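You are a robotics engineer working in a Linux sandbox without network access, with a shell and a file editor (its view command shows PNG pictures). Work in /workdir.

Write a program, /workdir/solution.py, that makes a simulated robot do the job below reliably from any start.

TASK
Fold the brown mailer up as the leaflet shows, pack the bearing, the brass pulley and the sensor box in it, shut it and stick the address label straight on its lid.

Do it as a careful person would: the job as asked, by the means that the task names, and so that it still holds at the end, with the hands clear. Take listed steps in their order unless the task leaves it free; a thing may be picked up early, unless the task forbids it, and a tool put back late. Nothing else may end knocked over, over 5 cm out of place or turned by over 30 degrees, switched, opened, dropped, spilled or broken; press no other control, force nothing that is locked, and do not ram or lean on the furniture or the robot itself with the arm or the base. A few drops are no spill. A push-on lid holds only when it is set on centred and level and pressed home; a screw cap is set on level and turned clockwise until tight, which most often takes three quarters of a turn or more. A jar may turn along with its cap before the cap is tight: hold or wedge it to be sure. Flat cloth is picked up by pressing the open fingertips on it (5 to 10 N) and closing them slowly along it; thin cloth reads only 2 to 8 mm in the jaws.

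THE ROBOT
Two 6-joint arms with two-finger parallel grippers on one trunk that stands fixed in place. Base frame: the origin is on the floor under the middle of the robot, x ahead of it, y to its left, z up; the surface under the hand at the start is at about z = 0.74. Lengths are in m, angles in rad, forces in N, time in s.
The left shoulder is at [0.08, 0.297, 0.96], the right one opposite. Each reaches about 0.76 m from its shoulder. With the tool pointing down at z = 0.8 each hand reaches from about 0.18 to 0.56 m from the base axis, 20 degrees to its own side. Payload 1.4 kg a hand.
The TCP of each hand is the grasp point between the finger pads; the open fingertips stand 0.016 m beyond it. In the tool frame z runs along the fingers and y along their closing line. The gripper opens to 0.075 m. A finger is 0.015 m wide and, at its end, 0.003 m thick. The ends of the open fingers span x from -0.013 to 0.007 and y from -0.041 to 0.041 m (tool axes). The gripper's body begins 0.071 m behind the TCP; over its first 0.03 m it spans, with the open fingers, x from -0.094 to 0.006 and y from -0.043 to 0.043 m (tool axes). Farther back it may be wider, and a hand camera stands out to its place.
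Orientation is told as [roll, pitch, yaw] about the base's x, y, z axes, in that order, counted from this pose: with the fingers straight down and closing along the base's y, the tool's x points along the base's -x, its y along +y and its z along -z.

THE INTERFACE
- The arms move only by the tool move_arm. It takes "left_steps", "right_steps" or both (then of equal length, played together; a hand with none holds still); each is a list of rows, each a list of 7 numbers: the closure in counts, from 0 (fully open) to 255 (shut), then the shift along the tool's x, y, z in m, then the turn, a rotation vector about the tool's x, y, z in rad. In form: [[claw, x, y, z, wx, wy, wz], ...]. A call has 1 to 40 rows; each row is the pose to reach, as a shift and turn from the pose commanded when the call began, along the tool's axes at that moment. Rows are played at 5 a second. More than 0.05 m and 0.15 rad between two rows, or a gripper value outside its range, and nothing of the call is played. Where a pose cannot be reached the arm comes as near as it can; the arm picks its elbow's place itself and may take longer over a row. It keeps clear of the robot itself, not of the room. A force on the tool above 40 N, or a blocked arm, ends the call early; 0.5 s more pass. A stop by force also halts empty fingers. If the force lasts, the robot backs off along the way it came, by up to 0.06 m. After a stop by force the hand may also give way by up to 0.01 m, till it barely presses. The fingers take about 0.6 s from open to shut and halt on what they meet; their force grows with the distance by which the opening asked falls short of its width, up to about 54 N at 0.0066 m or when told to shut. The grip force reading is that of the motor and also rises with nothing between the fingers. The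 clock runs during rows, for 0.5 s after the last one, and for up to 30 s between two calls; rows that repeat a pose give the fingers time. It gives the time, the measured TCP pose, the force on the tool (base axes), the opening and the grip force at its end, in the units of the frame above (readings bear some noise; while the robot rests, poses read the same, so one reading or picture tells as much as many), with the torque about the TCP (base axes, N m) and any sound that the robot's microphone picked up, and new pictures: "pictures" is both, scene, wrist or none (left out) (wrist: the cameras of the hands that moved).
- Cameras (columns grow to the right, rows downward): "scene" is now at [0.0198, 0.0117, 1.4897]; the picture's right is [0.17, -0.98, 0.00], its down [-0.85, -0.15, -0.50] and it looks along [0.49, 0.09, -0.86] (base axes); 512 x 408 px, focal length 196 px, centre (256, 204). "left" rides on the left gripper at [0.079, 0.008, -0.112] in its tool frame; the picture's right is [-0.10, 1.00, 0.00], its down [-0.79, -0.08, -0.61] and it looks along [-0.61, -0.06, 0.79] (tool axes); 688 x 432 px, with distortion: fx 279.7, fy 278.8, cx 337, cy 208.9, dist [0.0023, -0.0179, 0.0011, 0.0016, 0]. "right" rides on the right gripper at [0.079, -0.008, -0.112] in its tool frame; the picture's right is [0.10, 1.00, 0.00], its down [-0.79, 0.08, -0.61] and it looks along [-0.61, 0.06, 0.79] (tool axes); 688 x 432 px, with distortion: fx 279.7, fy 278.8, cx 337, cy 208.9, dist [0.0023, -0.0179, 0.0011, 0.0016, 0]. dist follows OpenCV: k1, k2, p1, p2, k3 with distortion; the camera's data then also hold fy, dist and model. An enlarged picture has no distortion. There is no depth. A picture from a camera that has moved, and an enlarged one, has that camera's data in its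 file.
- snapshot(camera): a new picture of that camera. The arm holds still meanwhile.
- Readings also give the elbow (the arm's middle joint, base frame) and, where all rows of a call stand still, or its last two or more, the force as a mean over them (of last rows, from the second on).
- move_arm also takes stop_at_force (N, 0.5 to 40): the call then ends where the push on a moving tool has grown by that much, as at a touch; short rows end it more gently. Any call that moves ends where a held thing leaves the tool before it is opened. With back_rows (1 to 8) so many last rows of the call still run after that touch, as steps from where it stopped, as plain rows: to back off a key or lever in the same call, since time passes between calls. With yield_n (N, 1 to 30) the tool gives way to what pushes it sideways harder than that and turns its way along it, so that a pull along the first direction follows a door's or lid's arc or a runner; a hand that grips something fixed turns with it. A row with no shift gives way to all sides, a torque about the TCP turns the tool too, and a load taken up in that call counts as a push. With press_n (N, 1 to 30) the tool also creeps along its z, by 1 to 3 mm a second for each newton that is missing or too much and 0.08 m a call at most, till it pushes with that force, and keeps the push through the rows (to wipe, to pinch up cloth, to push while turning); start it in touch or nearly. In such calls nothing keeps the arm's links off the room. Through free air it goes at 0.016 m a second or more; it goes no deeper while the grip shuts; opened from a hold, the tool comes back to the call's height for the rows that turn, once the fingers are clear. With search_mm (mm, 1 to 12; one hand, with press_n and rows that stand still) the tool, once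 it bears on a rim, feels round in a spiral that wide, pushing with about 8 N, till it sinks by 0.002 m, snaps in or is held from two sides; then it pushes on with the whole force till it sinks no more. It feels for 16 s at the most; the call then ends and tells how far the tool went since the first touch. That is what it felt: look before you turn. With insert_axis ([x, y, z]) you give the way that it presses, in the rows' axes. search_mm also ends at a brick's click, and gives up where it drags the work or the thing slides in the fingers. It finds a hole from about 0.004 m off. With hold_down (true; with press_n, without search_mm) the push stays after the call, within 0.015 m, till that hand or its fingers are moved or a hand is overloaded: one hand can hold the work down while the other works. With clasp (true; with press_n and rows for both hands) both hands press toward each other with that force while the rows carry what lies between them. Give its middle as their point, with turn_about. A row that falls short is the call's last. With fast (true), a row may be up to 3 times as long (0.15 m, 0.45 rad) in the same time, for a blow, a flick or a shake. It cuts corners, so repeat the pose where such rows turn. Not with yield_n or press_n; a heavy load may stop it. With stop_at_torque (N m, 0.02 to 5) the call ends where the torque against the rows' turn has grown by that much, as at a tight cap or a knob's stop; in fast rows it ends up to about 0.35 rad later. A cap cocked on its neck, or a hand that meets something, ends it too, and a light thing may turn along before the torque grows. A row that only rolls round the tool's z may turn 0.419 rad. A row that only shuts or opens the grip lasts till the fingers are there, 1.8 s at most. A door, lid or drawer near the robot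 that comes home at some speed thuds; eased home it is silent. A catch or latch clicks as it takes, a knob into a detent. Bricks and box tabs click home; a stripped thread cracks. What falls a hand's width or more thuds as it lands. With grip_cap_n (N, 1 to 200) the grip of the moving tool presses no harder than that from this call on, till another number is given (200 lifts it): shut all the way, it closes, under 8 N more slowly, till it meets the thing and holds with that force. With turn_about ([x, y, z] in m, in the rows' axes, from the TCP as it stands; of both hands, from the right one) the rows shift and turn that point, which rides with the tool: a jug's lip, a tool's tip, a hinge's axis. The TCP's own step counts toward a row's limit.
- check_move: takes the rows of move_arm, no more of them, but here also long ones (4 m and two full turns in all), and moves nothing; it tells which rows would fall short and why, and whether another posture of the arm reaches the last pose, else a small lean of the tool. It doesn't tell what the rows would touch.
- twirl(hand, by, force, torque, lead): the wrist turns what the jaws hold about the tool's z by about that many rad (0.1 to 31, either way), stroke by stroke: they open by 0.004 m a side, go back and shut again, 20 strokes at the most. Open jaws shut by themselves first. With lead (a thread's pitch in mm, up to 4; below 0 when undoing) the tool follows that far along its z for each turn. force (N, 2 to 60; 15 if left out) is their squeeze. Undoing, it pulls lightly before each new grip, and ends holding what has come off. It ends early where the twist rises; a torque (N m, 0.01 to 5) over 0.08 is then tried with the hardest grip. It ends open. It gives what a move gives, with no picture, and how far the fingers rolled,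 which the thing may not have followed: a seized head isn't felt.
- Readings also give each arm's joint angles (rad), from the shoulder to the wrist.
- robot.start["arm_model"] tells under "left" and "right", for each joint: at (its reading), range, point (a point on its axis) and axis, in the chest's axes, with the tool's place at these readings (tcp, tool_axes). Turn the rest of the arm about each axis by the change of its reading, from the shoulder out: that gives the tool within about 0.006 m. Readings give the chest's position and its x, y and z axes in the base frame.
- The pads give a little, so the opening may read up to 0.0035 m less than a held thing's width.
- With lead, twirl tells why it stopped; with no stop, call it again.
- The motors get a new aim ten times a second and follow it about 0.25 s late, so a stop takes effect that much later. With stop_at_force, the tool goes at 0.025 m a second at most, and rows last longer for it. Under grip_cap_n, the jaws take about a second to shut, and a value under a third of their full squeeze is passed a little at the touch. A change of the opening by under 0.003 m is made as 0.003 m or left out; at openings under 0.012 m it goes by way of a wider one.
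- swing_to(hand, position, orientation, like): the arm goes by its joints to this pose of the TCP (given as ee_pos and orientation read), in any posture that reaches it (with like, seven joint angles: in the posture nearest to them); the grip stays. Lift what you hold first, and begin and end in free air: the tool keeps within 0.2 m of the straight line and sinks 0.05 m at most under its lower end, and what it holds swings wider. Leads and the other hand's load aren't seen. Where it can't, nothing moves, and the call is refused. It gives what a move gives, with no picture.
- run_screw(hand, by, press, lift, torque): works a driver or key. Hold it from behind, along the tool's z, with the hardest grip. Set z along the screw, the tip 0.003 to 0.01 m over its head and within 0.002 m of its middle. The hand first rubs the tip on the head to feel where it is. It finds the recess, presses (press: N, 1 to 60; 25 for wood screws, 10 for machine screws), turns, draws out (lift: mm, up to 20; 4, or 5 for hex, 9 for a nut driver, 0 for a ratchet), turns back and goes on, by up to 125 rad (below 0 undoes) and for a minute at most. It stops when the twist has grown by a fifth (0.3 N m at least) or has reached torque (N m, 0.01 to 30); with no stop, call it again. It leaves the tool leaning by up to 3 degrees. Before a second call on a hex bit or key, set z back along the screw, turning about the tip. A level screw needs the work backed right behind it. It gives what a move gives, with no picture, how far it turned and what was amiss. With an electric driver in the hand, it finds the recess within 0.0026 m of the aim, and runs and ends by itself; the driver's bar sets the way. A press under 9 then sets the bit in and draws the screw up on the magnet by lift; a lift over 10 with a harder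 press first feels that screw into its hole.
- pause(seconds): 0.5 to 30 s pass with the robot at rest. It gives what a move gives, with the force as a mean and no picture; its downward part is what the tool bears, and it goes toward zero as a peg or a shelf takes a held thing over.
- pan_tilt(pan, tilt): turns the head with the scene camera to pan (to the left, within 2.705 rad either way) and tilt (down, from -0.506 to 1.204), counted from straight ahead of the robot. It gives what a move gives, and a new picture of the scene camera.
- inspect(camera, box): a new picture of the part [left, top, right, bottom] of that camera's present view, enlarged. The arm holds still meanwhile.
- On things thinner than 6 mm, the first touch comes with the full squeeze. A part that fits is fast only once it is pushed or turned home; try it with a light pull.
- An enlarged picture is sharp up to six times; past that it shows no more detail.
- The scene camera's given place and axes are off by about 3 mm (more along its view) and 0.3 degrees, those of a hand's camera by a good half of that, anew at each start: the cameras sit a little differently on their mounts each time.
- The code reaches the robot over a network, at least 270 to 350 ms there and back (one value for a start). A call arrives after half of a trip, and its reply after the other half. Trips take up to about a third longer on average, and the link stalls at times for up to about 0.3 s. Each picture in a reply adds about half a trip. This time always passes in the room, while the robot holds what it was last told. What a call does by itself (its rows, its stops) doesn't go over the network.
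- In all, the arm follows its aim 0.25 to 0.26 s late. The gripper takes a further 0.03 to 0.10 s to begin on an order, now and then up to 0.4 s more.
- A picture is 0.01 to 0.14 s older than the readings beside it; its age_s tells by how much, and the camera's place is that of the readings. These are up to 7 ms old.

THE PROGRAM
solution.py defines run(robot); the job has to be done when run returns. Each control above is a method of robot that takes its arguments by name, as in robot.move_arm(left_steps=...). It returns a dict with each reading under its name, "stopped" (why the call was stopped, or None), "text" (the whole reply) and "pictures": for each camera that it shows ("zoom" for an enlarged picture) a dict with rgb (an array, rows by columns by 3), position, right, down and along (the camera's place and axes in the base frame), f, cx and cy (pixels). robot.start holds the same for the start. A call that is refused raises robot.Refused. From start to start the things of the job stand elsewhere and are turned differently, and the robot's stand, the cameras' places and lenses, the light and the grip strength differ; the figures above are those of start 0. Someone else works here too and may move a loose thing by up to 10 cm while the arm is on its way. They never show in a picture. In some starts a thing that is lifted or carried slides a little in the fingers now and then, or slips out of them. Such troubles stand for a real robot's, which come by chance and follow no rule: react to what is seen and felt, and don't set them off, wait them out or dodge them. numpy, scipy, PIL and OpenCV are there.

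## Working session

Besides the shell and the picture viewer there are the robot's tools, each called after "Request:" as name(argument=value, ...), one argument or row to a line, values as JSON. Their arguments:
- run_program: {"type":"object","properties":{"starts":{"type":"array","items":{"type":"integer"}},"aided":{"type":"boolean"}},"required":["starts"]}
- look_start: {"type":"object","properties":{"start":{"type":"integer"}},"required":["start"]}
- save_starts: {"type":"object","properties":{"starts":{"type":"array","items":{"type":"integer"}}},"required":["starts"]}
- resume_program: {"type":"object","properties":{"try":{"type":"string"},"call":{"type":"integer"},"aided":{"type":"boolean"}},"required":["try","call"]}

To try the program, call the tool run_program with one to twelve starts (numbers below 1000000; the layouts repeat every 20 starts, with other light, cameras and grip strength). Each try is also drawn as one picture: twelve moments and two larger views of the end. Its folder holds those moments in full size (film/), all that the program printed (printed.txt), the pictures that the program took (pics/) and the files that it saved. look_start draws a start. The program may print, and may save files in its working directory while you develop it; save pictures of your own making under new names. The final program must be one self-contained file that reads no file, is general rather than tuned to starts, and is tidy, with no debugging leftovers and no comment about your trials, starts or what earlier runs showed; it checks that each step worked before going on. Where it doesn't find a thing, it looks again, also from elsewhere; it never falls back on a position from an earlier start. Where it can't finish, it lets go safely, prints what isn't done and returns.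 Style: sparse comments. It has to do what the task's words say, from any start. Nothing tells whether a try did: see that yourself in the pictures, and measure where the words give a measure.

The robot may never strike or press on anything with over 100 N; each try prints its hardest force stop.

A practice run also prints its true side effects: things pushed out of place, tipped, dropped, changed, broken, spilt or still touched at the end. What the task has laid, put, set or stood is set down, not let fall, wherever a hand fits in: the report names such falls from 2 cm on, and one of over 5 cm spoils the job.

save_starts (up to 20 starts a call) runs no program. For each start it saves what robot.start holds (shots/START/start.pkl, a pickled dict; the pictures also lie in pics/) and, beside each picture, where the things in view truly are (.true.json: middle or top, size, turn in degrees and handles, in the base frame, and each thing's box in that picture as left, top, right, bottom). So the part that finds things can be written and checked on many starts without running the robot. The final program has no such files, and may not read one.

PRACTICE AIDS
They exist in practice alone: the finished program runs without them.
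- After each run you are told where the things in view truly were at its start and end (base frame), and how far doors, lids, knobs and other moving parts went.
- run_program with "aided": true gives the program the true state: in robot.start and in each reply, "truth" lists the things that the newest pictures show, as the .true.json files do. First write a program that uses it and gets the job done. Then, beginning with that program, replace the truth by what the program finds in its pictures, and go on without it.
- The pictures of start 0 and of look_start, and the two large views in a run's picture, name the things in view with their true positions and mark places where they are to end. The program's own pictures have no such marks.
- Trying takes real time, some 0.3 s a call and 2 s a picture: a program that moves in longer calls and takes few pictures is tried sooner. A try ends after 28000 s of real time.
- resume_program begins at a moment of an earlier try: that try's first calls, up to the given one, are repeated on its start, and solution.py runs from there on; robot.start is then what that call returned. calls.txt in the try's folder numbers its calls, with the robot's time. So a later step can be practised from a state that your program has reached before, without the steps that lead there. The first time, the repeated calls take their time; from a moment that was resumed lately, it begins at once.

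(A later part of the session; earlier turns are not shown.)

View /tmp/m.png

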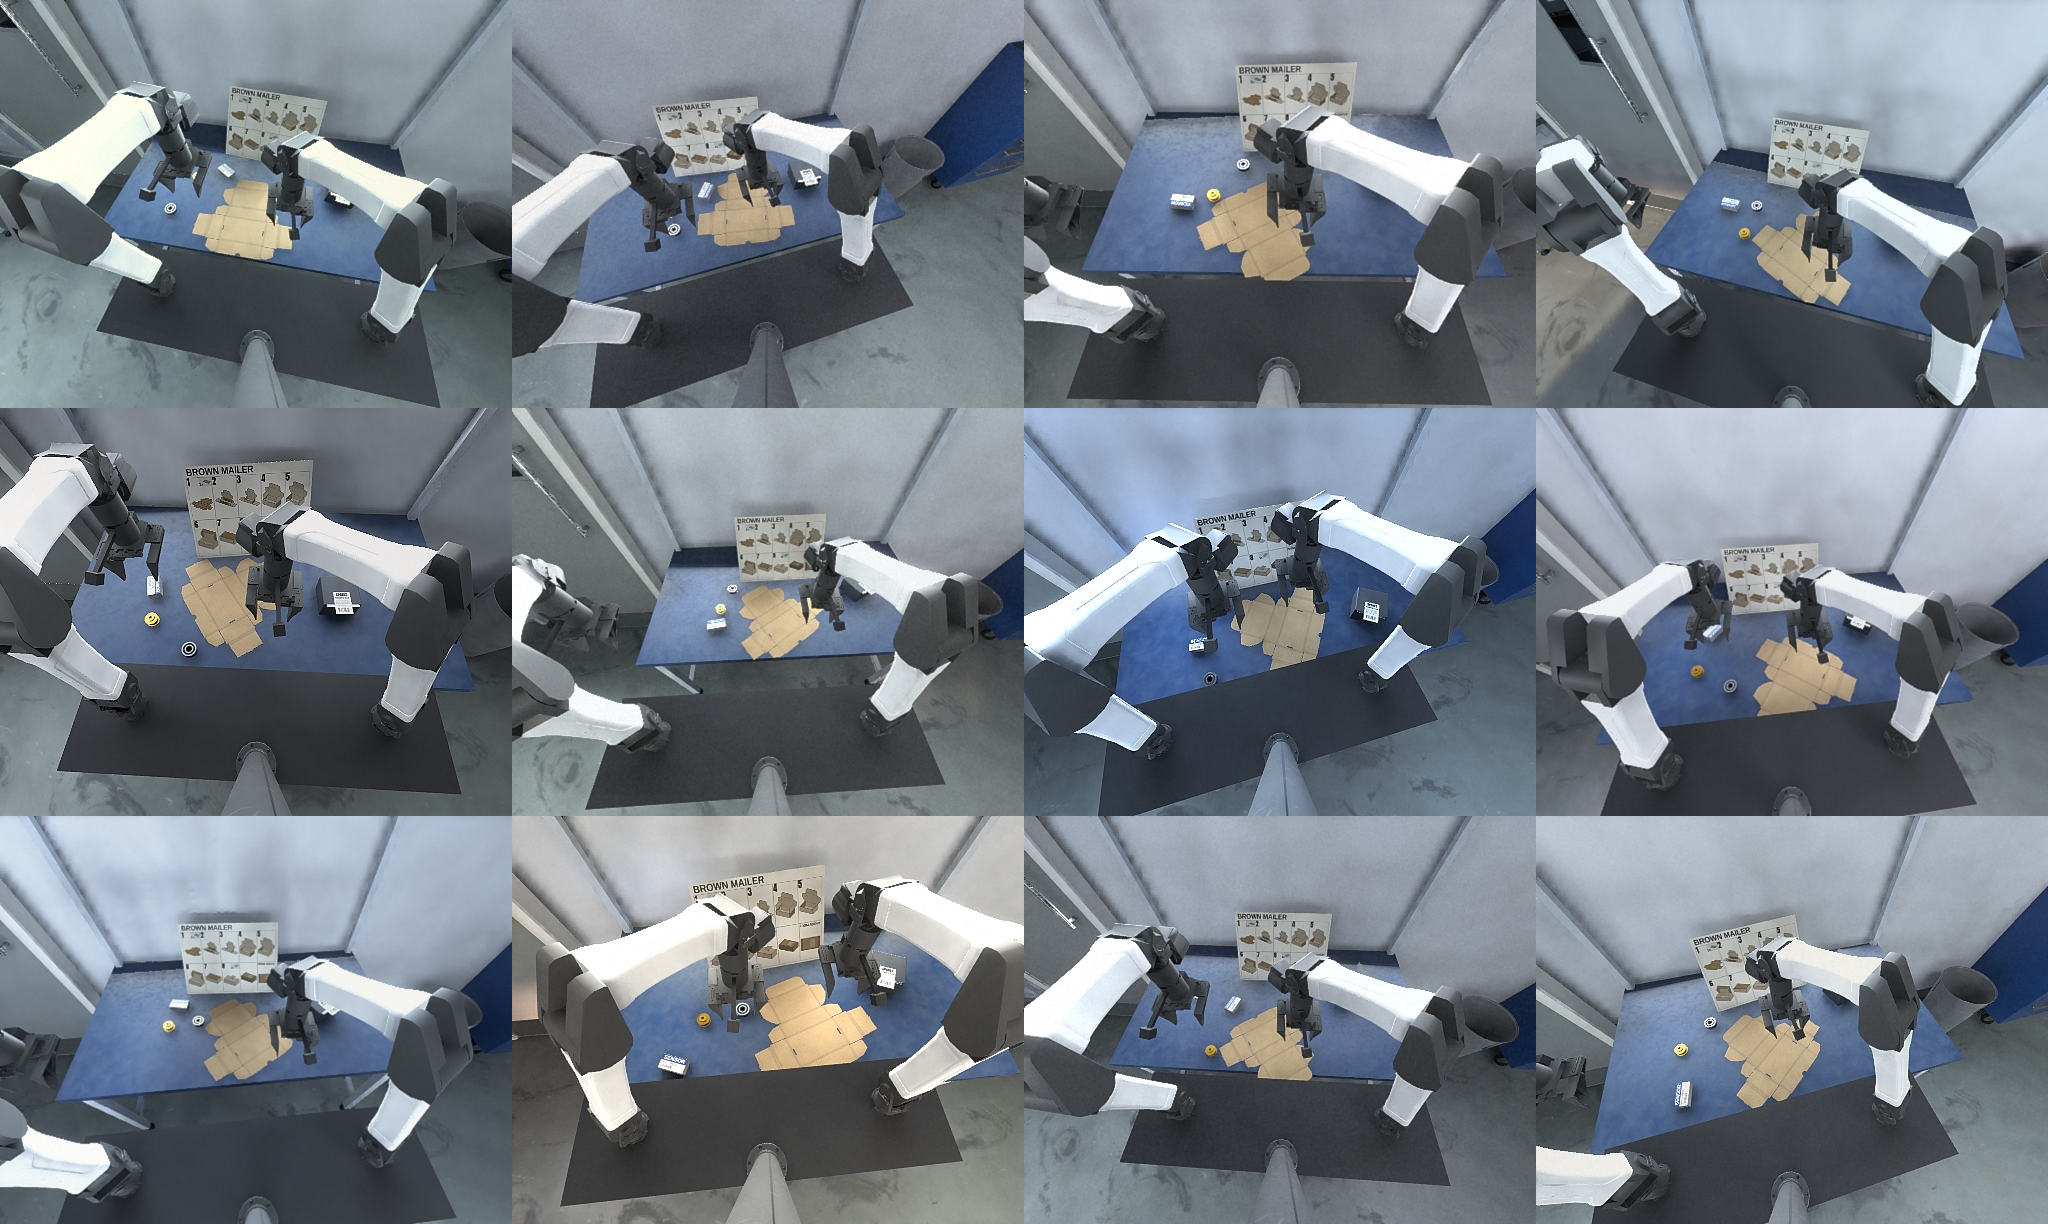

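```bash
cd /workdir && cat > solution.py <<'EOF'
import numpy as np
from PIL import Image
def run(robot):
    s=robot.start
    r=robot.swing_to(hand='left',position=[0.25,0.5,1.0],orientation=[0,0,0.6])
    print(r['text'])
    r=robot.swing_to(hand='right',position=[0.25,-0.55,1.0],orientation=[0,0,-0.6])
    print(r['text'])
    r=robot.pan_tilt(pan=0,tilt=0.9)
    print(r['text'])
    p=r['pictures']['scene']
    def proj(P):
        d=np.array(P)-p['position']
        z=d@np.array(p['along'])
        return p['cx']+p['f']*(d@np.array(p['right']))/z,p['cy']+p['f']*(d@np.array(p['down']))/z
    for t in r['truth']: print(t)
    for b in ([190,120,320,220],[200,125,260,170],[250,125,310,170],[200,165,260,210],[250,165,310,210],[160,200,300,312]):
        r=robot.inspect(camera='scene',box=b)
        print(r['text'])
        print(r['pictures']['zoom']['rgb'].shape)
EOF
```

```text
(no output)
```

Request:
run_program(
  starts=[0],
  aided=true,
)

```text
start 0: the program ran to its end; ended at 9 s after 9 calls; force stops 0; side effects: none; picture: runs/003_start0/film.png
truly, at the start (base frame, m): brown mailer middle [0.318, 0.12, 0.741], turned -90.0 degrees; bearing middle [0.358, 0.442, 0.749], turned 113.0 degrees; brown mailer inside top [0.322, 0.12, 0.743], turned -90.0 degrees; brass pulley middle [0.543, 0.385, 0.753], turned -2.0 degrees; sensor box middle [0.594, 0.257, 0.753], turned -125.0 degrees; address label middle [0.51, -0.26, 0.815], turned -101.0 degrees; brown mailer right wall top middle [0.318, -0.025, 0.741], turned to -0.0 degrees (shut 90.0, open 0.0); brown mailer right inner wall middle [0.319, -0.054, 0.741], turned to -0.0 degrees (shut 90.0, open 0.0); brown mailer right outer wall middle [0.318, 0.005, 0.741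], turned to -0.0 degrees (shut 90.0, open 0.0); brown mailer right front ear middle [0.242, 0.013, 0.741], turned to -0.0 degrees (shut 90.0, open 0.0); brown mailer right back ear middle [0.395, 0.014, 0.741], turned to 0.0 degrees (shut 90.0, open 0.0); brown mailer front wall middle [0.24, 0.12, 0.741], turned to 0.0 degrees (shut 90.0, open 0.0); brown mailer left wall top middle [0.317, 0.265, 0.741], turned to -0.0 degrees (shut 90.0, open 0.0); brown mailer left inner wall middle [0.317, 0.294, 0.741], turned to -0.0 degrees (shut 90.0, open 0.0); brown mailer left outer wall middle [0.317, 0.235, 0.741], turned to -0.0 degrees (shut 90.0, open 0.0); brown mailer back wall middle [0.396, 0.121, 0.741], turned to -0.0 degrees (shut 90.0, open 0.0)
truly, at the end (base frame, m): brown mailer middle [0.318, 0.12, 0.741], turned -90.0 degrees; bearing middle [0.358, 0.442, 0.749], turned 113.0 degrees; brown mailer inside top [0.322, 0.12, 0.743], turned -90.0 degrees; brass pulley middle [0.543, 0.385, 0.753], turned -2.0 degrees; sensor box middle [0.594, 0.257, 0.753], turned -125.0 degrees; address label middle [0.51, -0.26, 0.815], turned -101.0 degrees; brown mailer left inner wall middle [0.317, 0.294, 0.741], turned to -0.0 degrees (shut 90.0, open 0.0); brown mailer left wall top middle [0.317, 0.265, 0.741], turned to -0.0 degrees (shut 90.0, open 0.0); brown mailer left front ear middle [0.24, 0.227, 0.741], turned to -0.0 degrees (shut 90.0, open 0.0); brown mailer left outer wall middle [0.317, 0.235, 0.741], turned to -0.0 degrees (shut 90.0, open 0.0); brown mailer left back ear middle [0.394, 0.228, 0.741], turned to 0.0 degrees (shut 90.0, open 0.0); brown mailer left lid wing middle [0.472, 0.217, 0.741], turned to 0.0 degrees (shut 90.0, open 0.0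)
truly, parts that move: brown mailer right wall top turns from 90 (shut) to 0 (open) degrees: -0 at the start, -0 to -0 on the way, -0 at the end; brown mailer right inner wall turns from 90 (shut) to 0 (open) degrees: -0 at the start, -0 to -0 on the way, -0 at the end; brown mailer right outer wall turns from 90 (shut) to 0 (open) degrees: -0 at the start, -0 to -0 on the way, -0 at the end; brown mailer right front ear turns from 90 (shut) to 0 (open) degrees: -0 at the start, -0 to -0 on the way, -0 at the end; brown mailer right back ear turns from 90 (shut) to 0 (open) degrees: 0 at the start, 0 to 0 on the way, 0 at the end; brown mailer front wall turns from 90 (shut) to 0 (open) degrees: 0 at the start, 0 to 0 on the way, 0 at the end; brown mailer left wall top turns from 90 (shut) to 0 (open) degrees: -0 at the start, -0 to -0 on the way, -0 at the end; brown mailer left inner wall turns from 90 (shut) to 0 (open) degrees: -0 at the start, -0 to -0 on the way, -0 at the end
.0], [0.0, 1.0, 0.0], [0.0, 0.0, 1.0]]
head pan, tilt: [0.0, 0.901]
{'name': 'brown mailer', 'centre': [0.318, 0.12, 0.741], 'size': [0.176, 0.103, 0.003], 'yaw': -90.0, 'tilt': 0, 'foot_top_z': [0.74, 0.743]}
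{'name': 'bearing', 'centre': [0.358, 0.442, 0.749], 'size': [0.047, 0.047, 0.018], 'yaw': 113.0, 'tilt': 0, 'foot_top_z': [0.74, 0.758]}
{'name': 'brown mailer inside', 'top': [0.322, 0.12, 0.743], 'size': [0.132, 0.076], 'yaw': -90.0}
{'name': 'brass pulley', 'centre': [0.543, 0.385, 0.753], 'size': [0.042, 0.042, 0.026], 'yaw': -2.0, 'tilt': 0, 'foot_top_z': [0.74, 0.766]}
{'name': 'sensor box', 'centre': [0.594, 0.257, 0.753], 'size': [0.078, 0.044, 0.026], 'yaw': -125.0, 'tilt': 0, 'foot_top_z': [0.74, 0.766]}
{'name': 'address label', 'centre': [0.51, -0.26, 0.815], 'size': [0.052, 0.078, 0.0], 'yaw': -101.0, 'tilt': 0, 'foot_top_z': [0.815, 0.816]}
{'name': 'brown mailer left inner wall', 'centre': [0.317, 0.294, 0.741], 'handles': [[0.316, 0.313, 0.741]], 'moves': 'turns', 'axis': [1.0, 0.01, 0.0], 'pivot': [0.317, 0.268, 0.741], 'now': -0.0, 'shut_open': [90.0, 0.0]}
{'name': 'brown mailer left wall top', 'centre': [0.317, 0.265, 0.741], 'moves': 'turns', 'axis': [1.0, 0.01, 0.0], 'pivot': [0.317, 0.262, 0.741], 'now': -0.0, 'shut_open': [90.0, 0.0]}
{'name': 'brown mailer left front ear', 'centre': [0.24, 0.227, 0.741], 'handles': [[0.244, 0.244, 0.741]], 'moves': 'turns', 'axis': [1.0, 0.01, 0.0], 'pivot': [0.238, 0.205, 0.741], 'now': -0.0, 'shut_open': [90.0, 0.0]}
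{'name': 'brown mailer left outer wall', 'centre': [0.317, 0.235, 0.741], 'moves': 'turns', 'axis': [1.0, 0.01, 0.0], 'pivot': [0.317, 0.209, 0.741], 'now': -0.0, 'shut_open': [90.0, 0.0]}
{'name': 'brown mailer left back ear', 'centre': [0.394, 0.228, 0.741], 'handles': [[0.39, 0.245, 0.741]], 'moves': 'turns', 'axis': [1.0, 0.01, 0.0], 'pivot': [0.396, 0.206, 0.741], 'now': 0.0, 'shut_open': [90.0, 0.0]}
{'name': 'brown mailer left lid wing', 'centre': [0.472, 0.217, 0.741], 'handles': [[0.483, 0.234, 0.741]], 'moves': 'turns', 'axis': [1.0, 0.01, 0.0], 'pivot': [0.47, 0.198, 0.741], 'now': 0.0, 'shut_open': [90.0, 0.0]}
3.94 times; it has an f, cx and cy of its own
(408, 512, 3)
8.53 times; it has an f, cx and cy of its own
(408, 512, 3)
8.53 times; it has an f, cx and cy of its own
(408, 512, 3)
8.53 times; it has an f, cx and cy of its own
(408, 512, 3)
8.53 times; it has an f, cx and cy of its own
(408, 512, 3)
3.64 times; it has an f, cx and cy of its own
(408, 512, 3)
```

```bash
cd /workdir && ls -R runs/003_start0; cat runs/003_start0/calls.txt; head -70 runs/003_start0/printed.txt; python3 -c "
from PIL import Image
import glob
fs=sorted(glob.glob('runs/003_start0/pics/*zoom.png'))
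W=Image.new('RGB',(512*3,408*2))
for i,f in enumerate(fs):
    W.paste(Image.open(f),(512*(i%3),408*(i//3)))
W.save('/tmp/m.png')
"
```

```text
runs/003_start0:
calls.txt
film
film.png
pics
printed.txt
solution.py

runs/003_start0/film:
00_0s.png
01_0s.png
02_0s.png
03_5s.png
04_5s.png
05_5s.png
06_5s.png
07_5s.png
08_5s.png
09_9s.png
10_9s.png
11_9s.png

runs/003_start0/pics:
000_left.json
000_left.png
000_right.json
000_right.png
000_scene.json
000_scene.png
003_scene.json
003_scene.png
004_zoom.json
004_zoom.png
005_zoom.json
005_zoom.png
006_zoom.json
006_zoom.png
007_zoom.json
007_zoom.png
008_zoom.json
008_zoom.png
009_zoom.json
009_zoom.png
1 1.5 s swing_to
2 3.7 s swing_to
3 5.1 s pan_tilt
4 5.8 s inspect
5 6.3 s inspect
6 6.8 s inspect
7 7.3 s inspect
8 7.9 s inspect
9 8.4 s inspect
time_s: 1.5
left_ee_pos: [0.2496, 0.5006, 1.0]
left_orientation: [0.01, -0.007, 0.604]
left_ft_force: [-2.1, -3.3, -1.4]
left_moment: [0.08, 0.02, 0.03]
left_finger_gap: 0.075
left_gripper_force: 0.1
left_joint angles: [-0.78, 0.173, 0.0, 1.555, 1.403, 1.58, -0.176]
left_elbow: [0.107, 0.3461, 1.22]
right_ee_pos: [0.2724, -0.022, 0.9549]
right_orientation: [0.012, -0.003, 0.002]
right_ft_force: [-0.1, 0.1, -0.8]
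right_moment: [-0.03, 0.03, -0.01]
right_finger_gap: 0.075
right_gripper_force: 0.1
right_joint angles: [0.822, 0.403, 0.0, 1.438, 1.29, 1.564, 0.82]
right_elbow: [0.1439, -0.209, 1.2028]
chest position: [-0.0001, -0.0002, 0.9601]
chest axes: [[1.0, 0.0001, 0.0], [-0.0001, 1.0, 0.0], [0.0, 0.0, 1.0]]
head pan, tilt: [0.175, 1.044]
time_s: 3.7
left_ee_pos: [0.2487, 0.5007, 1.0004]
left_orientation: [0.01, -0.007, 0.606]
left_ft_force: [-0.4, -1.8, -0.8]
left_moment: [0.01, -0.02, 0.03]
left_finger_gap: 0.075
left_gripper_force: 0.1
left_joint angles: [-0.784, 0.173, 0.0, 1.555, 1.405, 1.58, -0.176]
left_elbow: [0.106, 0.3461, 1.22]
right_ee_pos: [0.2512, -0.5524, 0.9985]
right_orientation: [-0.007, -0.007, -0.602]
right_ft_force: [0.9, -0.8, -0.1]
right_moment: [-0.03, -0.03, -0.02]
right_finger_gap: 0.075
right_gripper_force: 0.0
right_joint angles: [-0.881, 0.332, 0.0, 1.361, 1.44, 1.576, -0.279]
right_elbow: [0.1268, -0.3819, 1.21]
chest position: [-0.0001, -0.0004, 0.9601]
chest axes: [[1.0, -0.0002, 0.0], [0.0002, 1.0, 0.0], [0.0, 0.0, 1.0]]
head pan, tilt: [0.175, 1.044]
time_s: 5.1
left_ee_pos: [0.2489, 0.5007, 1.0004]
left_orientation: [0.01, -0.007, 0.606]
left_ft_force: [0.0, -1.0, -0.4]
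left_moment: [0.04, 0.01, 0.02]
left_finger_gap: 0.075
left_gripper_force: 0.0
left_joint angles: [-0.782, 0.173, 0.0, 1.555, 1.405, 1.58, -0.176]
left_elbow: [0.106, 0.3461, 1.22]
right_ee_pos: [0.2513, -0.5521, 0.9984]
right_orientation: [-0.007, -0.005, -0.602]
right_ft_force: [0.1, -0.7, 0.6]
right_moment: [-0.03, 0.03, -0.04]
right_finger_gap: 0.075
right_gripper_force: 0.0
right_joint angles: [-0.881, 0.333, 0.0, 1.361, 1.44, 1.576, -0.279]
right_elbow: [0.128, -0.3819, 1.2099]
chest position: [-0.0001, -0.0003, 0.9601]
chest axes: [[1.0, 0.0, 0.0], [0.0, 1.0, 0.0], [0.0, 0.0, 1.0]]
head pan, tilt: [0.0, 0.901]
{'name': 'brown mailer', 'centre': [0.318, 0.12, 0.741], 'size': [0.176, 0.103, 0.003], 'yaw': -90.0, 'tilt': 0, 'foot_top_z': [0.74, 0.743]}
{'name': 'bearing', 'centre': [0.358, 0.442, 0.749], 'size': [0.047, 0.047, 0.018], 'yaw': 113.0, 'tilt': 0, 'foot_top_z': [0.74, 0.758]}
{'name': 'brown mailer inside', 'top': [0.322, 0.12, 0.743], 'size': [0.132, 0.076], 'yaw': -90.0}
{'name': 'brass pulley', 'centre': [0.543, 0.385, 0.753], 'size': [0.042, 0.042, 0.026], 'yaw': -2.0, 'tilt': 0, 'foot_top_z': [0.74, 0.766]}
{'name': 'sensor box', 'centre': [0.594, 0.257, 0.753], 'size': [0.078, 0.044, 0.026], 'yaw': -125.0, 'tilt': 0, 'foot_top_z': [0.74, 0.766]}
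{'name': 'address label', 'centre': [0.51, -0.26, 0.815], 'size': [0.052, 0.078, 0.0], 'yaw': -101.0, 'tilt': 0, 'foot_top_z': [0.815, 0.816]}
{'name': 'brown mailer left inner wall', 'centre': [0.317, 0.294, 0.741], 'handles': [[0.316, 0.313, 0.741]], 'moves': 'turns', 'axis': [1.0, 0.01, 0.0], 'pivot': [0.317, 0.268, 0.741], 'now': -0.0, 'shut_open': [90.0, 0.0]}
{'name': 'brown mailer left wall top', 'centre': [0.317, 0.265, 0.741], 'moves': 'turns', 'axis': [1.0, 0.01, 0.0], 'pivot': [0.317, 0.262, 0.741], 'now': -0.0, 'shut_open': [90.0, 0.0]}
{'name': 'brown mailer left front ear', 'centre': [0.24, 0.227, 0.741], 'handles': [[0.244, 0.244, 0.741]], 'moves': 'turns', 'axis': [1.0, 0.01, 0.0], 'pivot': [0.238, 0.205, 0.741], 'now': -0.0, 'shut_open': [90.0, 0.0]}
{'name': 'brown mailer left outer wall', 'centre': [0.317, 0.235, 0.741], 'moves': 'turns', 'axis': [1.0, 0.01, 0.0], 'pivot': [0.317, 0.209, 0.741], 'now': -0.0, 'shut_open': [90.0, 0.0]}
```

View /tmp/m.png

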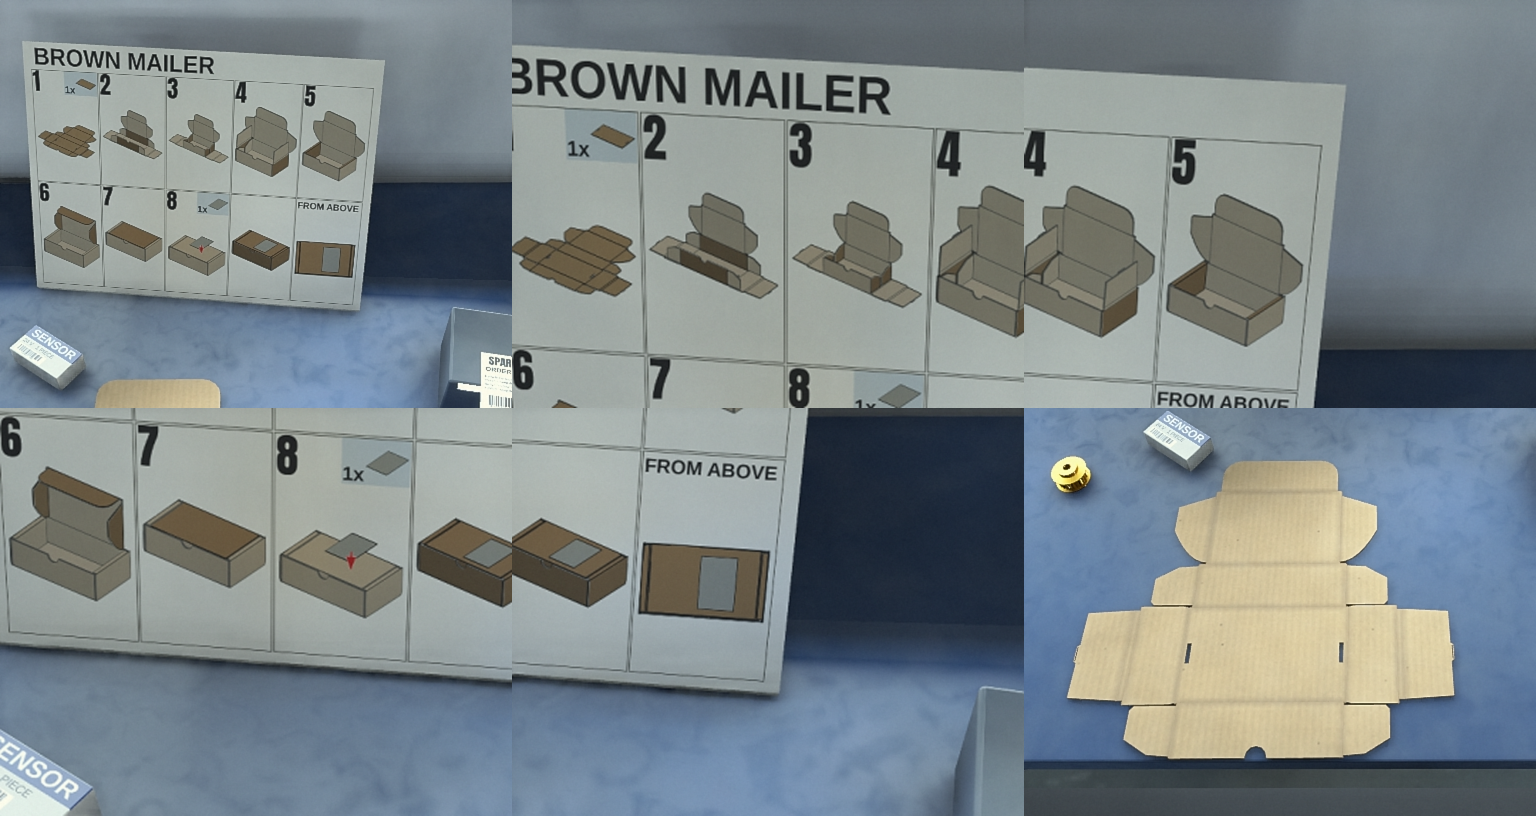

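View /workdir/runs/003_start0/film.png

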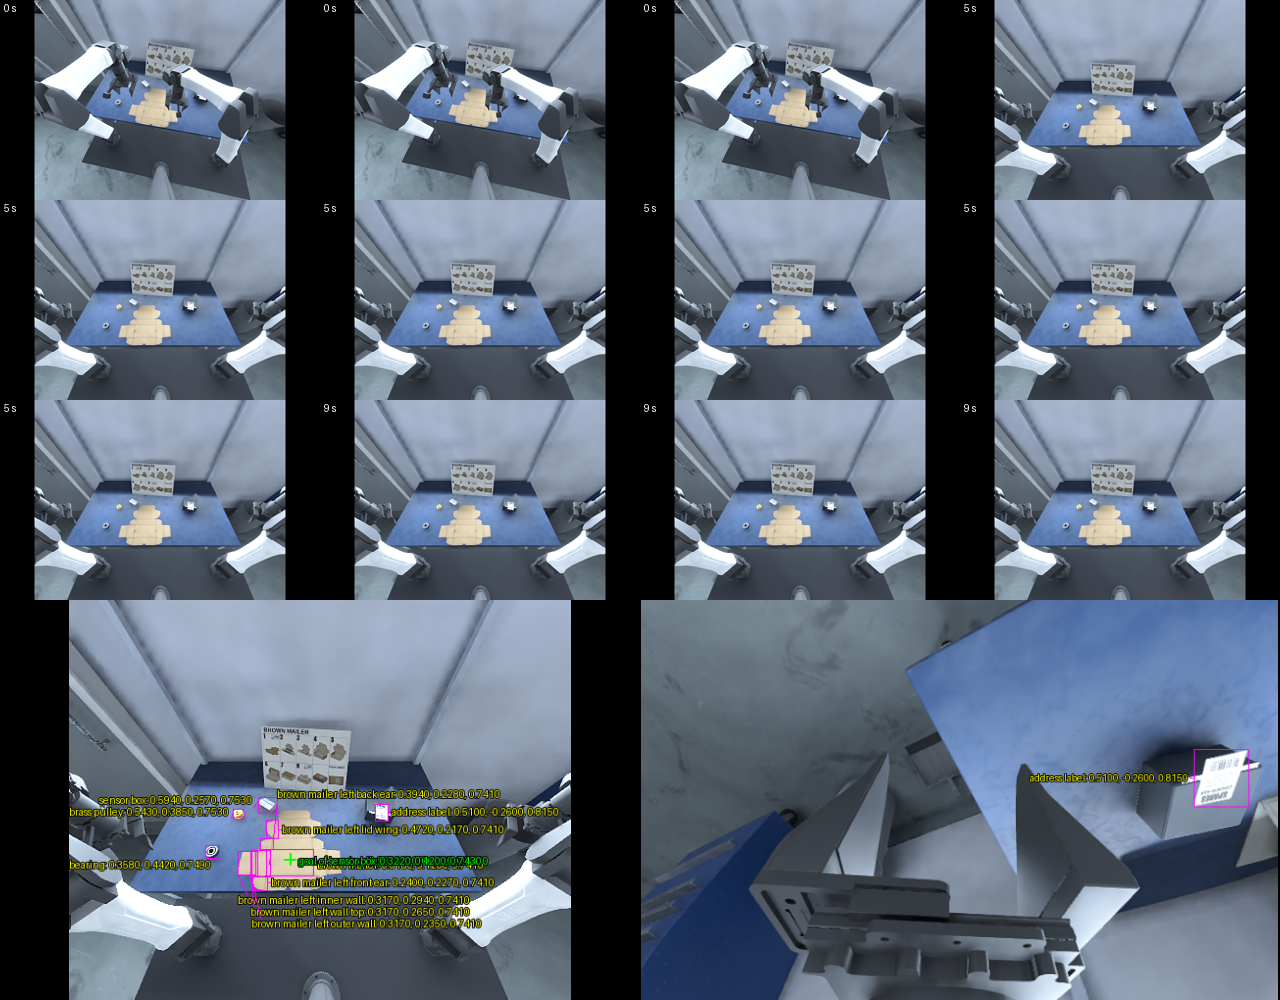

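```bash
mkdir -p /workdir/dev && cd /workdir && cat > dev/base.py <<'EOF'
import numpy as np, cv2, pickle
from scipy.spatial.transform import Rotation as Rot
R0=np.diag([-1.,1,-1])
def ori2R(o): return Rot.from_euler('xyz',o).as_matrix()@R0
def R2ori(R): return Rot.from_matrix(R@R0).as_euler('xyz')
def rv(v): return Rot.from_rotvec(v).as_matrix()
def logR(R): return Rot.from_matrix(R).as_rotvec()
def unit(v):
    v=np.asarray(v,float); return v/np.linalg.norm(v)
def frame(z,y):
    z=unit(z); y=np.asarray(y,float); y=unit(y-z*(y@z)); return np.column_stack([np.cross(y,z),y,z])
def proj(p,P):
    d=np.asarray(P,float)-p['position']
    z=d@np.array(p['along'])
    return np.stack([p['cx']+p['f']*(d@np.array(p['right']))/z,p['cy']+p.get('fy',p['f'])*(d@np.array(p['down']))/z],-1)
def zoom_at(robot,p,P,half,cam='scene'):
    c=proj(p,P); h,w=p['rgb'].shape[:2]
    a=half; b=half*h/w
    c[0]=np.clip(c[0],a,w-a); c[1]=np.clip(c[1],b,h-b)
    return robot.inspect(camera=cam,box=[int(c[0]-a),int(c[1]-b),int(c[0]+a),int(c[1]+b)])
EOF
cat dev/base.py > solution.py; cat >> solution.py <<'EOF'
def run(robot):
    robot.swing_to(hand='left',position=[0.25,0.5,1.0],orientation=[0,0,0.6])
    robot.swing_to(hand='right',position=[0.25,-0.55,1.0],orientation=[0,0,-0.6])
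    r=robot.pan_tilt(pan=0,tilt=1.1); p=r['pictures']['scene']
    for P in ([0.28,0.22,0.74],[0.28,0.02,0.74],[0.48,0.2,0.74],[0.48,0.04,0.74],[0.51,-0.26,0.8],[0.5,0.38,0.75]):
        zoom_at(robot,p,P,42)
    r=robot.pan_tilt(pan=0,tilt=0.9); p=r['pictures']['scene']
    P=np.array([0.40,0.06,1.10])
    view=unit(P-p['position'])
    z=np.array([0.,-1,0]); z=unit(z-view*(z@view))
    for g in (0,255):
      for y in (np.cross(view,z),view,-view,-np.cross(view,z)):
        try:
            r=robot.swing_to(hand='left',position=list(P),orientation=list(R2ori(frame(z,y))))
        except robot.Refused as e:
            print('refused',e); continue
        r=robot.move_arm(left_steps=[[g,0,0,0,0,0,0]],pictures='none')
        print(g,y,r['left_ee_pos'],r['left_orientation'],r['left_joint angles'],r['left_finger_gap'])
        zoom_at(robot,p,P-z*0.08,60)
EOF
```

```text
(no output)
```

Request:
run_program(
  starts=[0],
)

```text
start 0: the program ran to its end; ended at 32 s after 30 calls; force stops 0; side effects: none; picture: runs/004_start0/film.png
truly, at the start (base frame, m): brown mailer middle [0.318, 0.12, 0.741], turned -90.0 degrees; bearing middle [0.358, 0.442, 0.749], turned 113.0 degrees; brown mailer inside top [0.322, 0.12, 0.743], turned -90.0 degrees; brass pulley middle [0.543, 0.385, 0.753], turned -2.0 degrees; sensor box middle [0.594, 0.257, 0.753], turned -125.0 degrees; address label middle [0.51, -0.26, 0.815], turned -101.0 degrees; brown mailer right wall top middle [0.318, -0.025, 0.741], turned to -0.0 degrees (shut 90.0, open 0.0); brown mailer right inner wall middle [0.319, -0.054, 0.741], turned to -0.0 degrees (shut 90.0, open 0.0); brown mailer right outer wall middle [0.318, 0.005, 0.741], turned to -0.0 degrees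 (shut 90.0, open 0.0); brown mailer right front ear middle [0.242, 0.013, 0.741], turned to -0.0 degrees (shut 90.0, open 0.0); brown mailer right back ear middle [0.395, 0.014, 0.741], turned to 0.0 degrees (shut 90.0, open 0.0); brown mailer front wall middle [0.24, 0.12, 0.741], turned to 0.0 degrees (shut 90.0, open 0.0); brown mailer left wall top middle [0.317, 0.265, 0.741], turned to -0.0 degrees (shut 90.0, open 0.0); brown mailer left inner wall middle [0.317, 0.294, 0.741], turned to -0.0 degrees (shut 90.0, open 0.0); brown mailer left outer wall middle [0.317, 0.235, 0.741], turned to -0.0 degrees (shut 90.0, open 0.0); brown mailer back wall middle [0.396, 0.121, 0.741], turned to -0.0 degrees (shut 90.0, open 0.0)
truly, at the end (base frame, m): brown mailer middle [0.318, 0.12, 0.741], turned -90.0 degrees; bearing middle [0.358, 0.442, 0.749], turned 113.0 degrees; brown mailer inside top [0.322, 0.12, 0.743], turned -90.0 degrees; brass pulley middle [0.543, 0.385, 0.753], turned -2.0 degrees; sensor box middle [0.594, 0.257, 0.753], turned -125.0 degrees; address label middle [0.51, -0.26, 0.815], turned -101.0 degrees; brown mailer right back ear middle [0.395, 0.014, 0.741], turned to 0.0 degrees (shut 90.0, open 0.0); brown mailer back wall middle [0.396, 0.121, 0.741], turned to -0.0 degrees (shut 90.0, open 0.0); brown mailer right lid wing middle [0.473, 0.025, 0.741], turned to 0.0 degrees (shut 90.0, open 0.0); brown mailer right outer wall middle [0.318, 0.005, 0.741], turned to -0.0 degrees (shut 90.0, open 0.0); brown mailer lid middle [0.472, 0.121, 0.741], turned to -0.0 degrees (shut 90.0, open 0.0); brown mailer right wall top middle [0.318, -0.025, 0.741], turned to -0.0 degrees (shut 90.0, open 0.0); brown mailer right inner wall middle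 [0.319, -0.054, 0.741], turned to -0.0 degrees (shut 90.0, open 0.0); brown mailer right front ear middle [0.242, 0.013, 0.741], turned to -0.0 degrees (shut 90.0, open 0.0); brown mailer tuck flap middle [0.545, 0.122, 0.741], turned to -0.0 degrees (shut 90.0, open 0.0); brown mailer front wall middle [0.24, 0.12, 0.741], turned to 0.0 degrees (shut 90.0, open 0.0)
truly, parts that move: brown mailer right wall top turns from 90 (shut) to 0 (open) degrees: -0 at the start, -0 to -0 on the way, -0 at the end; brown mailer right inner wall turns from 90 (shut) to 0 (open) degrees: -0 at the start, -0 to -0 on the way, -0 at the end; brown mailer right outer wall turns from 90 (shut) to 0 (open) degrees: -0 at the start, -0 to -0 on the way, -0 at the end; brown mailer right front ear turns from 90 (shut) to 0 (open) degrees: -0 at the start, -0 to -0 on the way, -0 at the end; brown mailer right back ear turns from 90 (shut) to 0 (open) degrees: 0 at the start, 0 to 0 on the way, 0 at the end; brown mailer front wall turns from 90 (shut) to 0 (open) degrees: 0 at the start, 0 to 0 on the way, 0 at the end; brown mailer left wall top turns from 90 (shut) to 0 (open) degrees: -0 at the start, -0 to -0 on the way, -0 at the end; brown mailer left inner wall turns from 90 (shut) to 0 (open) degrees: -0 at the start, -0 to -0 on the way, -0 at the end
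0 [-7.33642137e-01 -6.93889390e-18 -6.79536029e-01] [0.4015, 0.0608, 1.0985] [-1.43, 0.815, 0.176] [0.19, 0.188, 0.0, 2.077, -0.342, 0.281, 2.049] 0.075
0 [ 0.67547183  0.10920584 -0.72925434] [0.4009, 0.061, 1.0967] [-1.454, -0.737, -0.007] [0.202, 0.127, 0.0, 1.918, -0.164, 0.286, 0.532] 0.075
refused it found no way there; nothing moved
0 [7.33642137e-01 6.93889390e-18 6.79536029e-01] [0.4008, 0.06, 1.1003] [1.456, -0.822, -2.985] [0.26, -0.105, 0.0, 2.155, -0.243, 0.342, -0.97] 0.075
255 [-7.33642137e-01 -6.93889390e-18 -6.79536029e-01] [0.3993, 0.0605, 1.0996] [-1.431, 0.812, 0.171] [0.19, 0.183, 0.0, 2.08, -0.337, 0.278, 2.044] 0.0
255 [ 0.67547183  0.10920584 -0.72925434] [0.4004, 0.0609, 1.0973] [-1.459, -0.735, 0.0] [0.202, 0.124, 0.0, 1.927, -0.185, 0.288, 0.55] 0.0
refused it found no way there; nothing moved
255 [7.33642137e-01 6.93889390e-18 6.79536029e-01] [0.4011, 0.0606, 1.1] [1.454, -0.822, -2.979] [0.258, -0.106, 0.0, 2.155, -0.239, 0.344, -0.972] 0.0
```

```bash
cd /workdir && cat > dev/mont.py <<'EOF'
import sys,glob
from PIL import Image, ImageDraw
def mont(fs,cols=3,out='/tmp/m.png',scale=1.0):
    ims=[Image.open(f).convert('RGB') for f in fs]
    w=int(max(i.width for i in ims)*scale); h=int(max(i.height for i in ims)*scale)
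    W=Image.new('RGB',(w*min(cols,len(ims)),h*((len(ims)+cols-1)//cols)))
    for i,(f,im) in enumerate(zip(fs,ims)):
        im=im.resize((int(im.width*scale),int(im.height*scale)),Image.LANCZOS)
        d=ImageDraw.Draw(im); t=f.split('/')[-1][:-4]
        d.rectangle([0,0,6*len(t)+4,12],fill='black'); d.text((2,0),t,fill='yellow')
        W.paste(im,(w*(i%cols),h*(i//cols)))
    W.save(out)
if __name__=='__main__':
    mont(sys.argv[3:],int(sys.argv[1]),scale=float(sys.argv[2]))
EOF
python3 dev/mont.py 3 1 runs/004_start0/pics/*zoom.png
```

```text
(no output)
```

View /tmp/m.png

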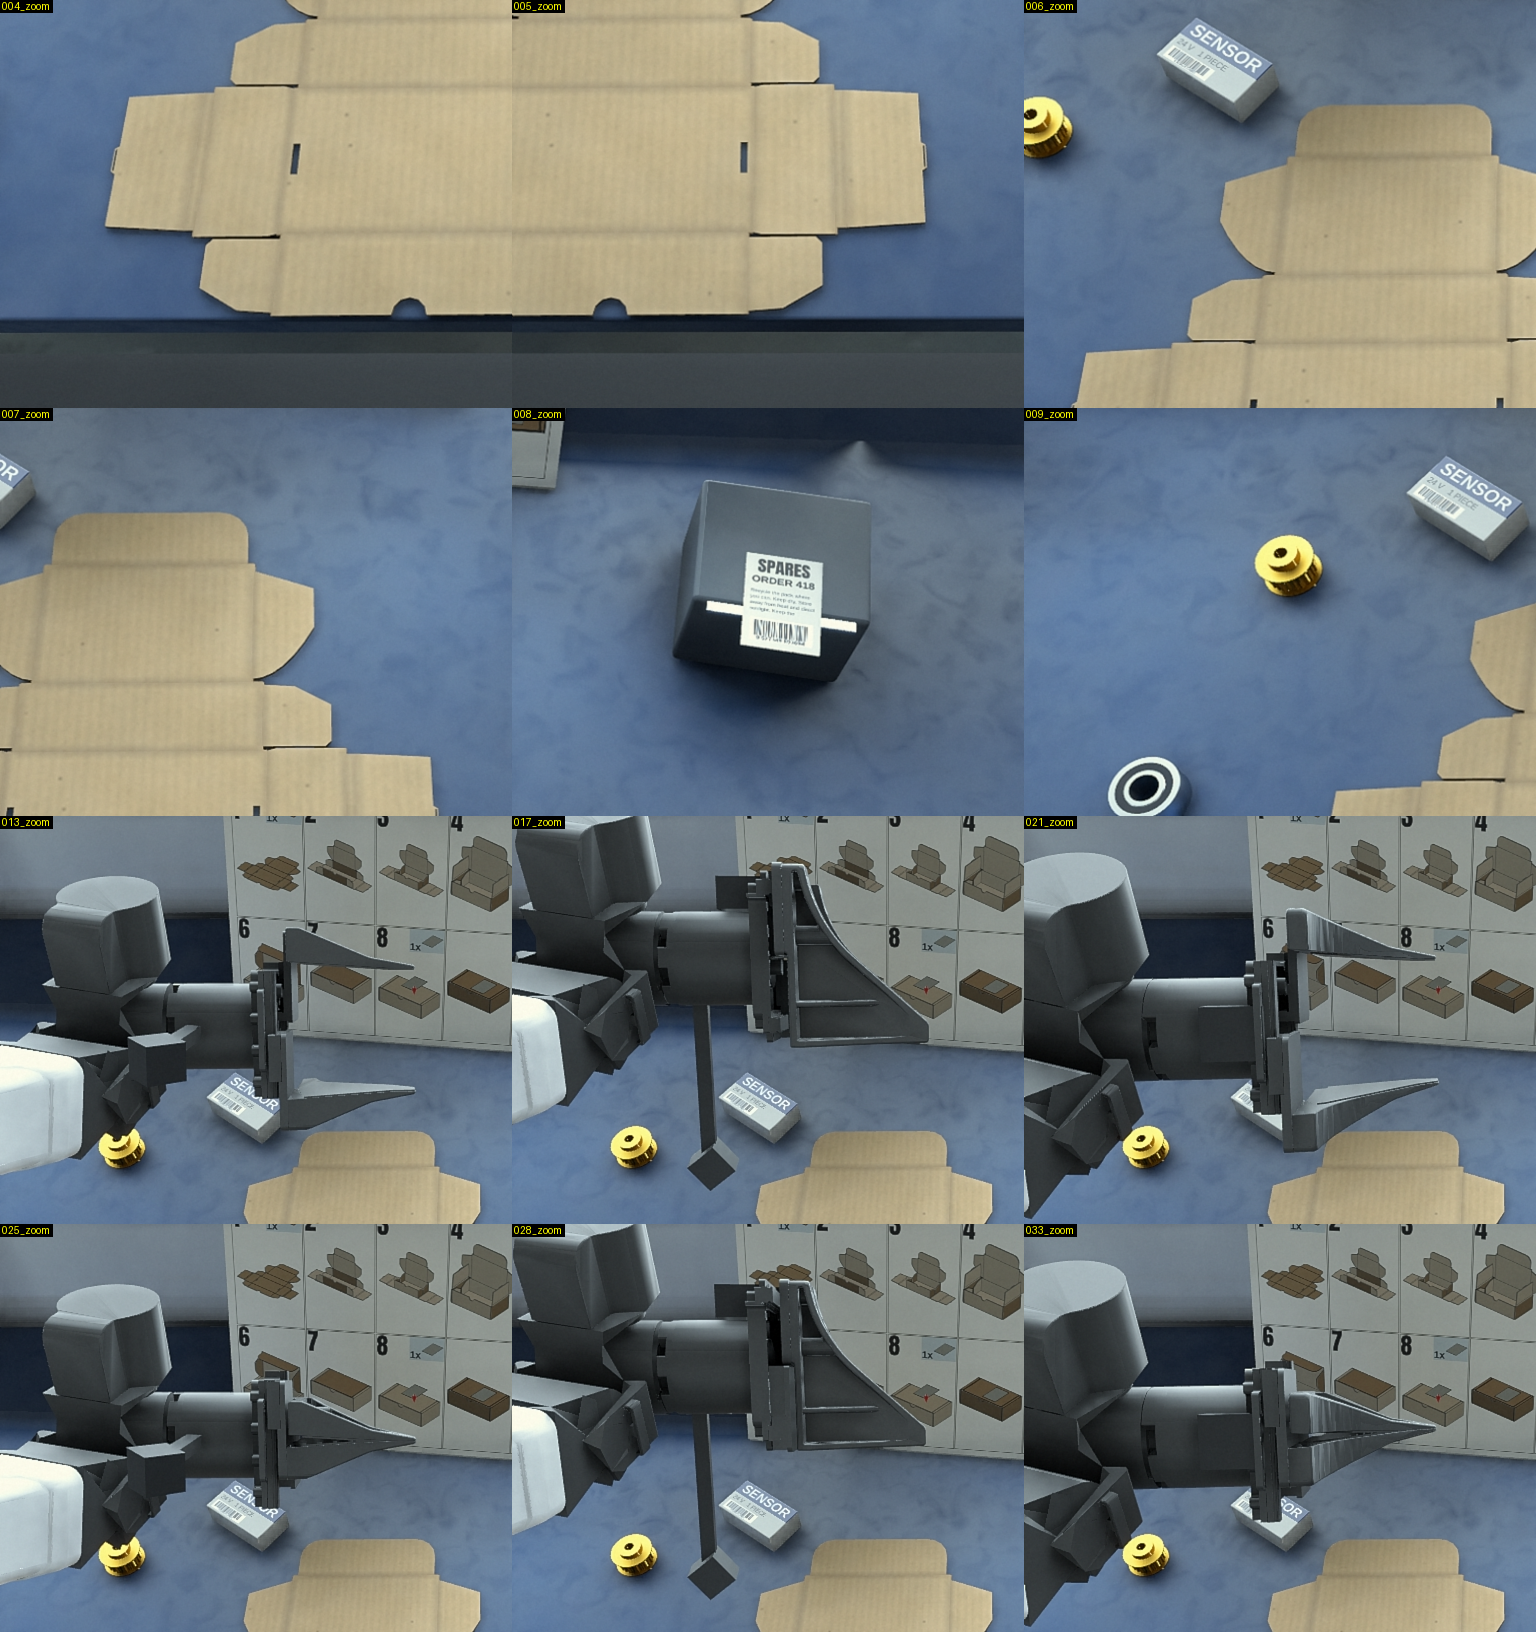

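```bash
cd /workdir && cat > dev/tools.py <<'EOF'
import json,sys,glob
sys.path.insert(0,'/workdir/dev')
from base import *
from PIL import Image
def loadpic(f):
    f=f[:-4] if f.endswith('.png') else f
    p=json.load(open(f+'.json')); p['rgb']=np.array(Image.open(f+'.png').convert('RGB'))
    return p
def rect(p,O,A,B,ra,rb,res=0.0005):
    a=np.arange(ra[0],ra[1],res); b=np.arange(rb[1],rb[0],-res)
    P=np.asarray(O)+a[None,:,None]*np.asarray(A)+b[:,None,None]*np.asarray(B)
    q=proj(p,P).astype(np.float32)-0.5
    return cv2.remap(p['rgb'],q[...,0],q[...,1],cv2.INTER_CUBIC)
def grid(im,ra,rb,res,step=0.01):
    im=im.copy(); ov=im.copy()
    for a in np.arange(np.ceil(ra[0]/step-1e-6)*step,ra[1],step):
        x=int(round((a-ra[0])/res)); cv2.line(ov,(x,0),(x,im.shape[0]),(255,255,0) if abs(a)<1e-6 else (0,255,255),1)
    for b in np.arange(np.ceil(rb[0]/step-1e-6)*step,rb[1],step):
        y=int(round((rb[1]-b)/res)); cv2.line(ov,(0,y),(im.shape[1],y),(255,255,0) if abs(b)<1e-6 else (0,255,255),1)
    im=cv2.addWeighted(im,0.75,ov,0.25,0)
    for a in np.arange(np.ceil(ra[0]/step/2-1e-6)*step*2,ra[1],step*2):
        cv2.putText(im,'%d'%round(a*1000),(int((a-ra[0])/res)-10,10),0,0.35,(255,255,0))
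    for b in np.arange(np.ceil(rb[0]/step/2-1e-6)*step*2,rb[1],step*2):
        cv2.putText(im,'%d'%round(b*1000),(0,int((rb[1]-b)/res)+4),0,0.35,(255,255,0))
    return im
EOF
python3 - <<'EOF'
import sys; sys.path.insert(0,'/workdir/dev')
from tools import *
d='/workdir/runs/004_start0/pics/'
out=[]
res=0.0004
for f,pos,o,ax in (('028',[0.4004, 0.0609, 1.0973],[-1.459, -0.735, 0.0],0),('013',[0.4015, 0.0608, 1.0985],[-1.43, 0.815, 0.176],1),('025',[0.3993, 0.0605, 1.0996],[-1.431, 0.812, 0.171],1),('033',[0.4011, 0.0606, 1.1],[1.454, -0.822, -2.979],1)):
    p=loadpic(d+f+'_zoom'); R=ori2R(o)
    ra=(-0.24,0.04); rb=(-0.14,0.11)
    out.append(grid(rect(p,pos,R[:,2],R[:,ax],ra,rb,res),ra,rb,res))
Image.fromarray(np.vstack([np.hstack(out[:2]),np.hstack(out[2:])])).save('/tmp/m.png')
EOF
```

```text
(no output)
```

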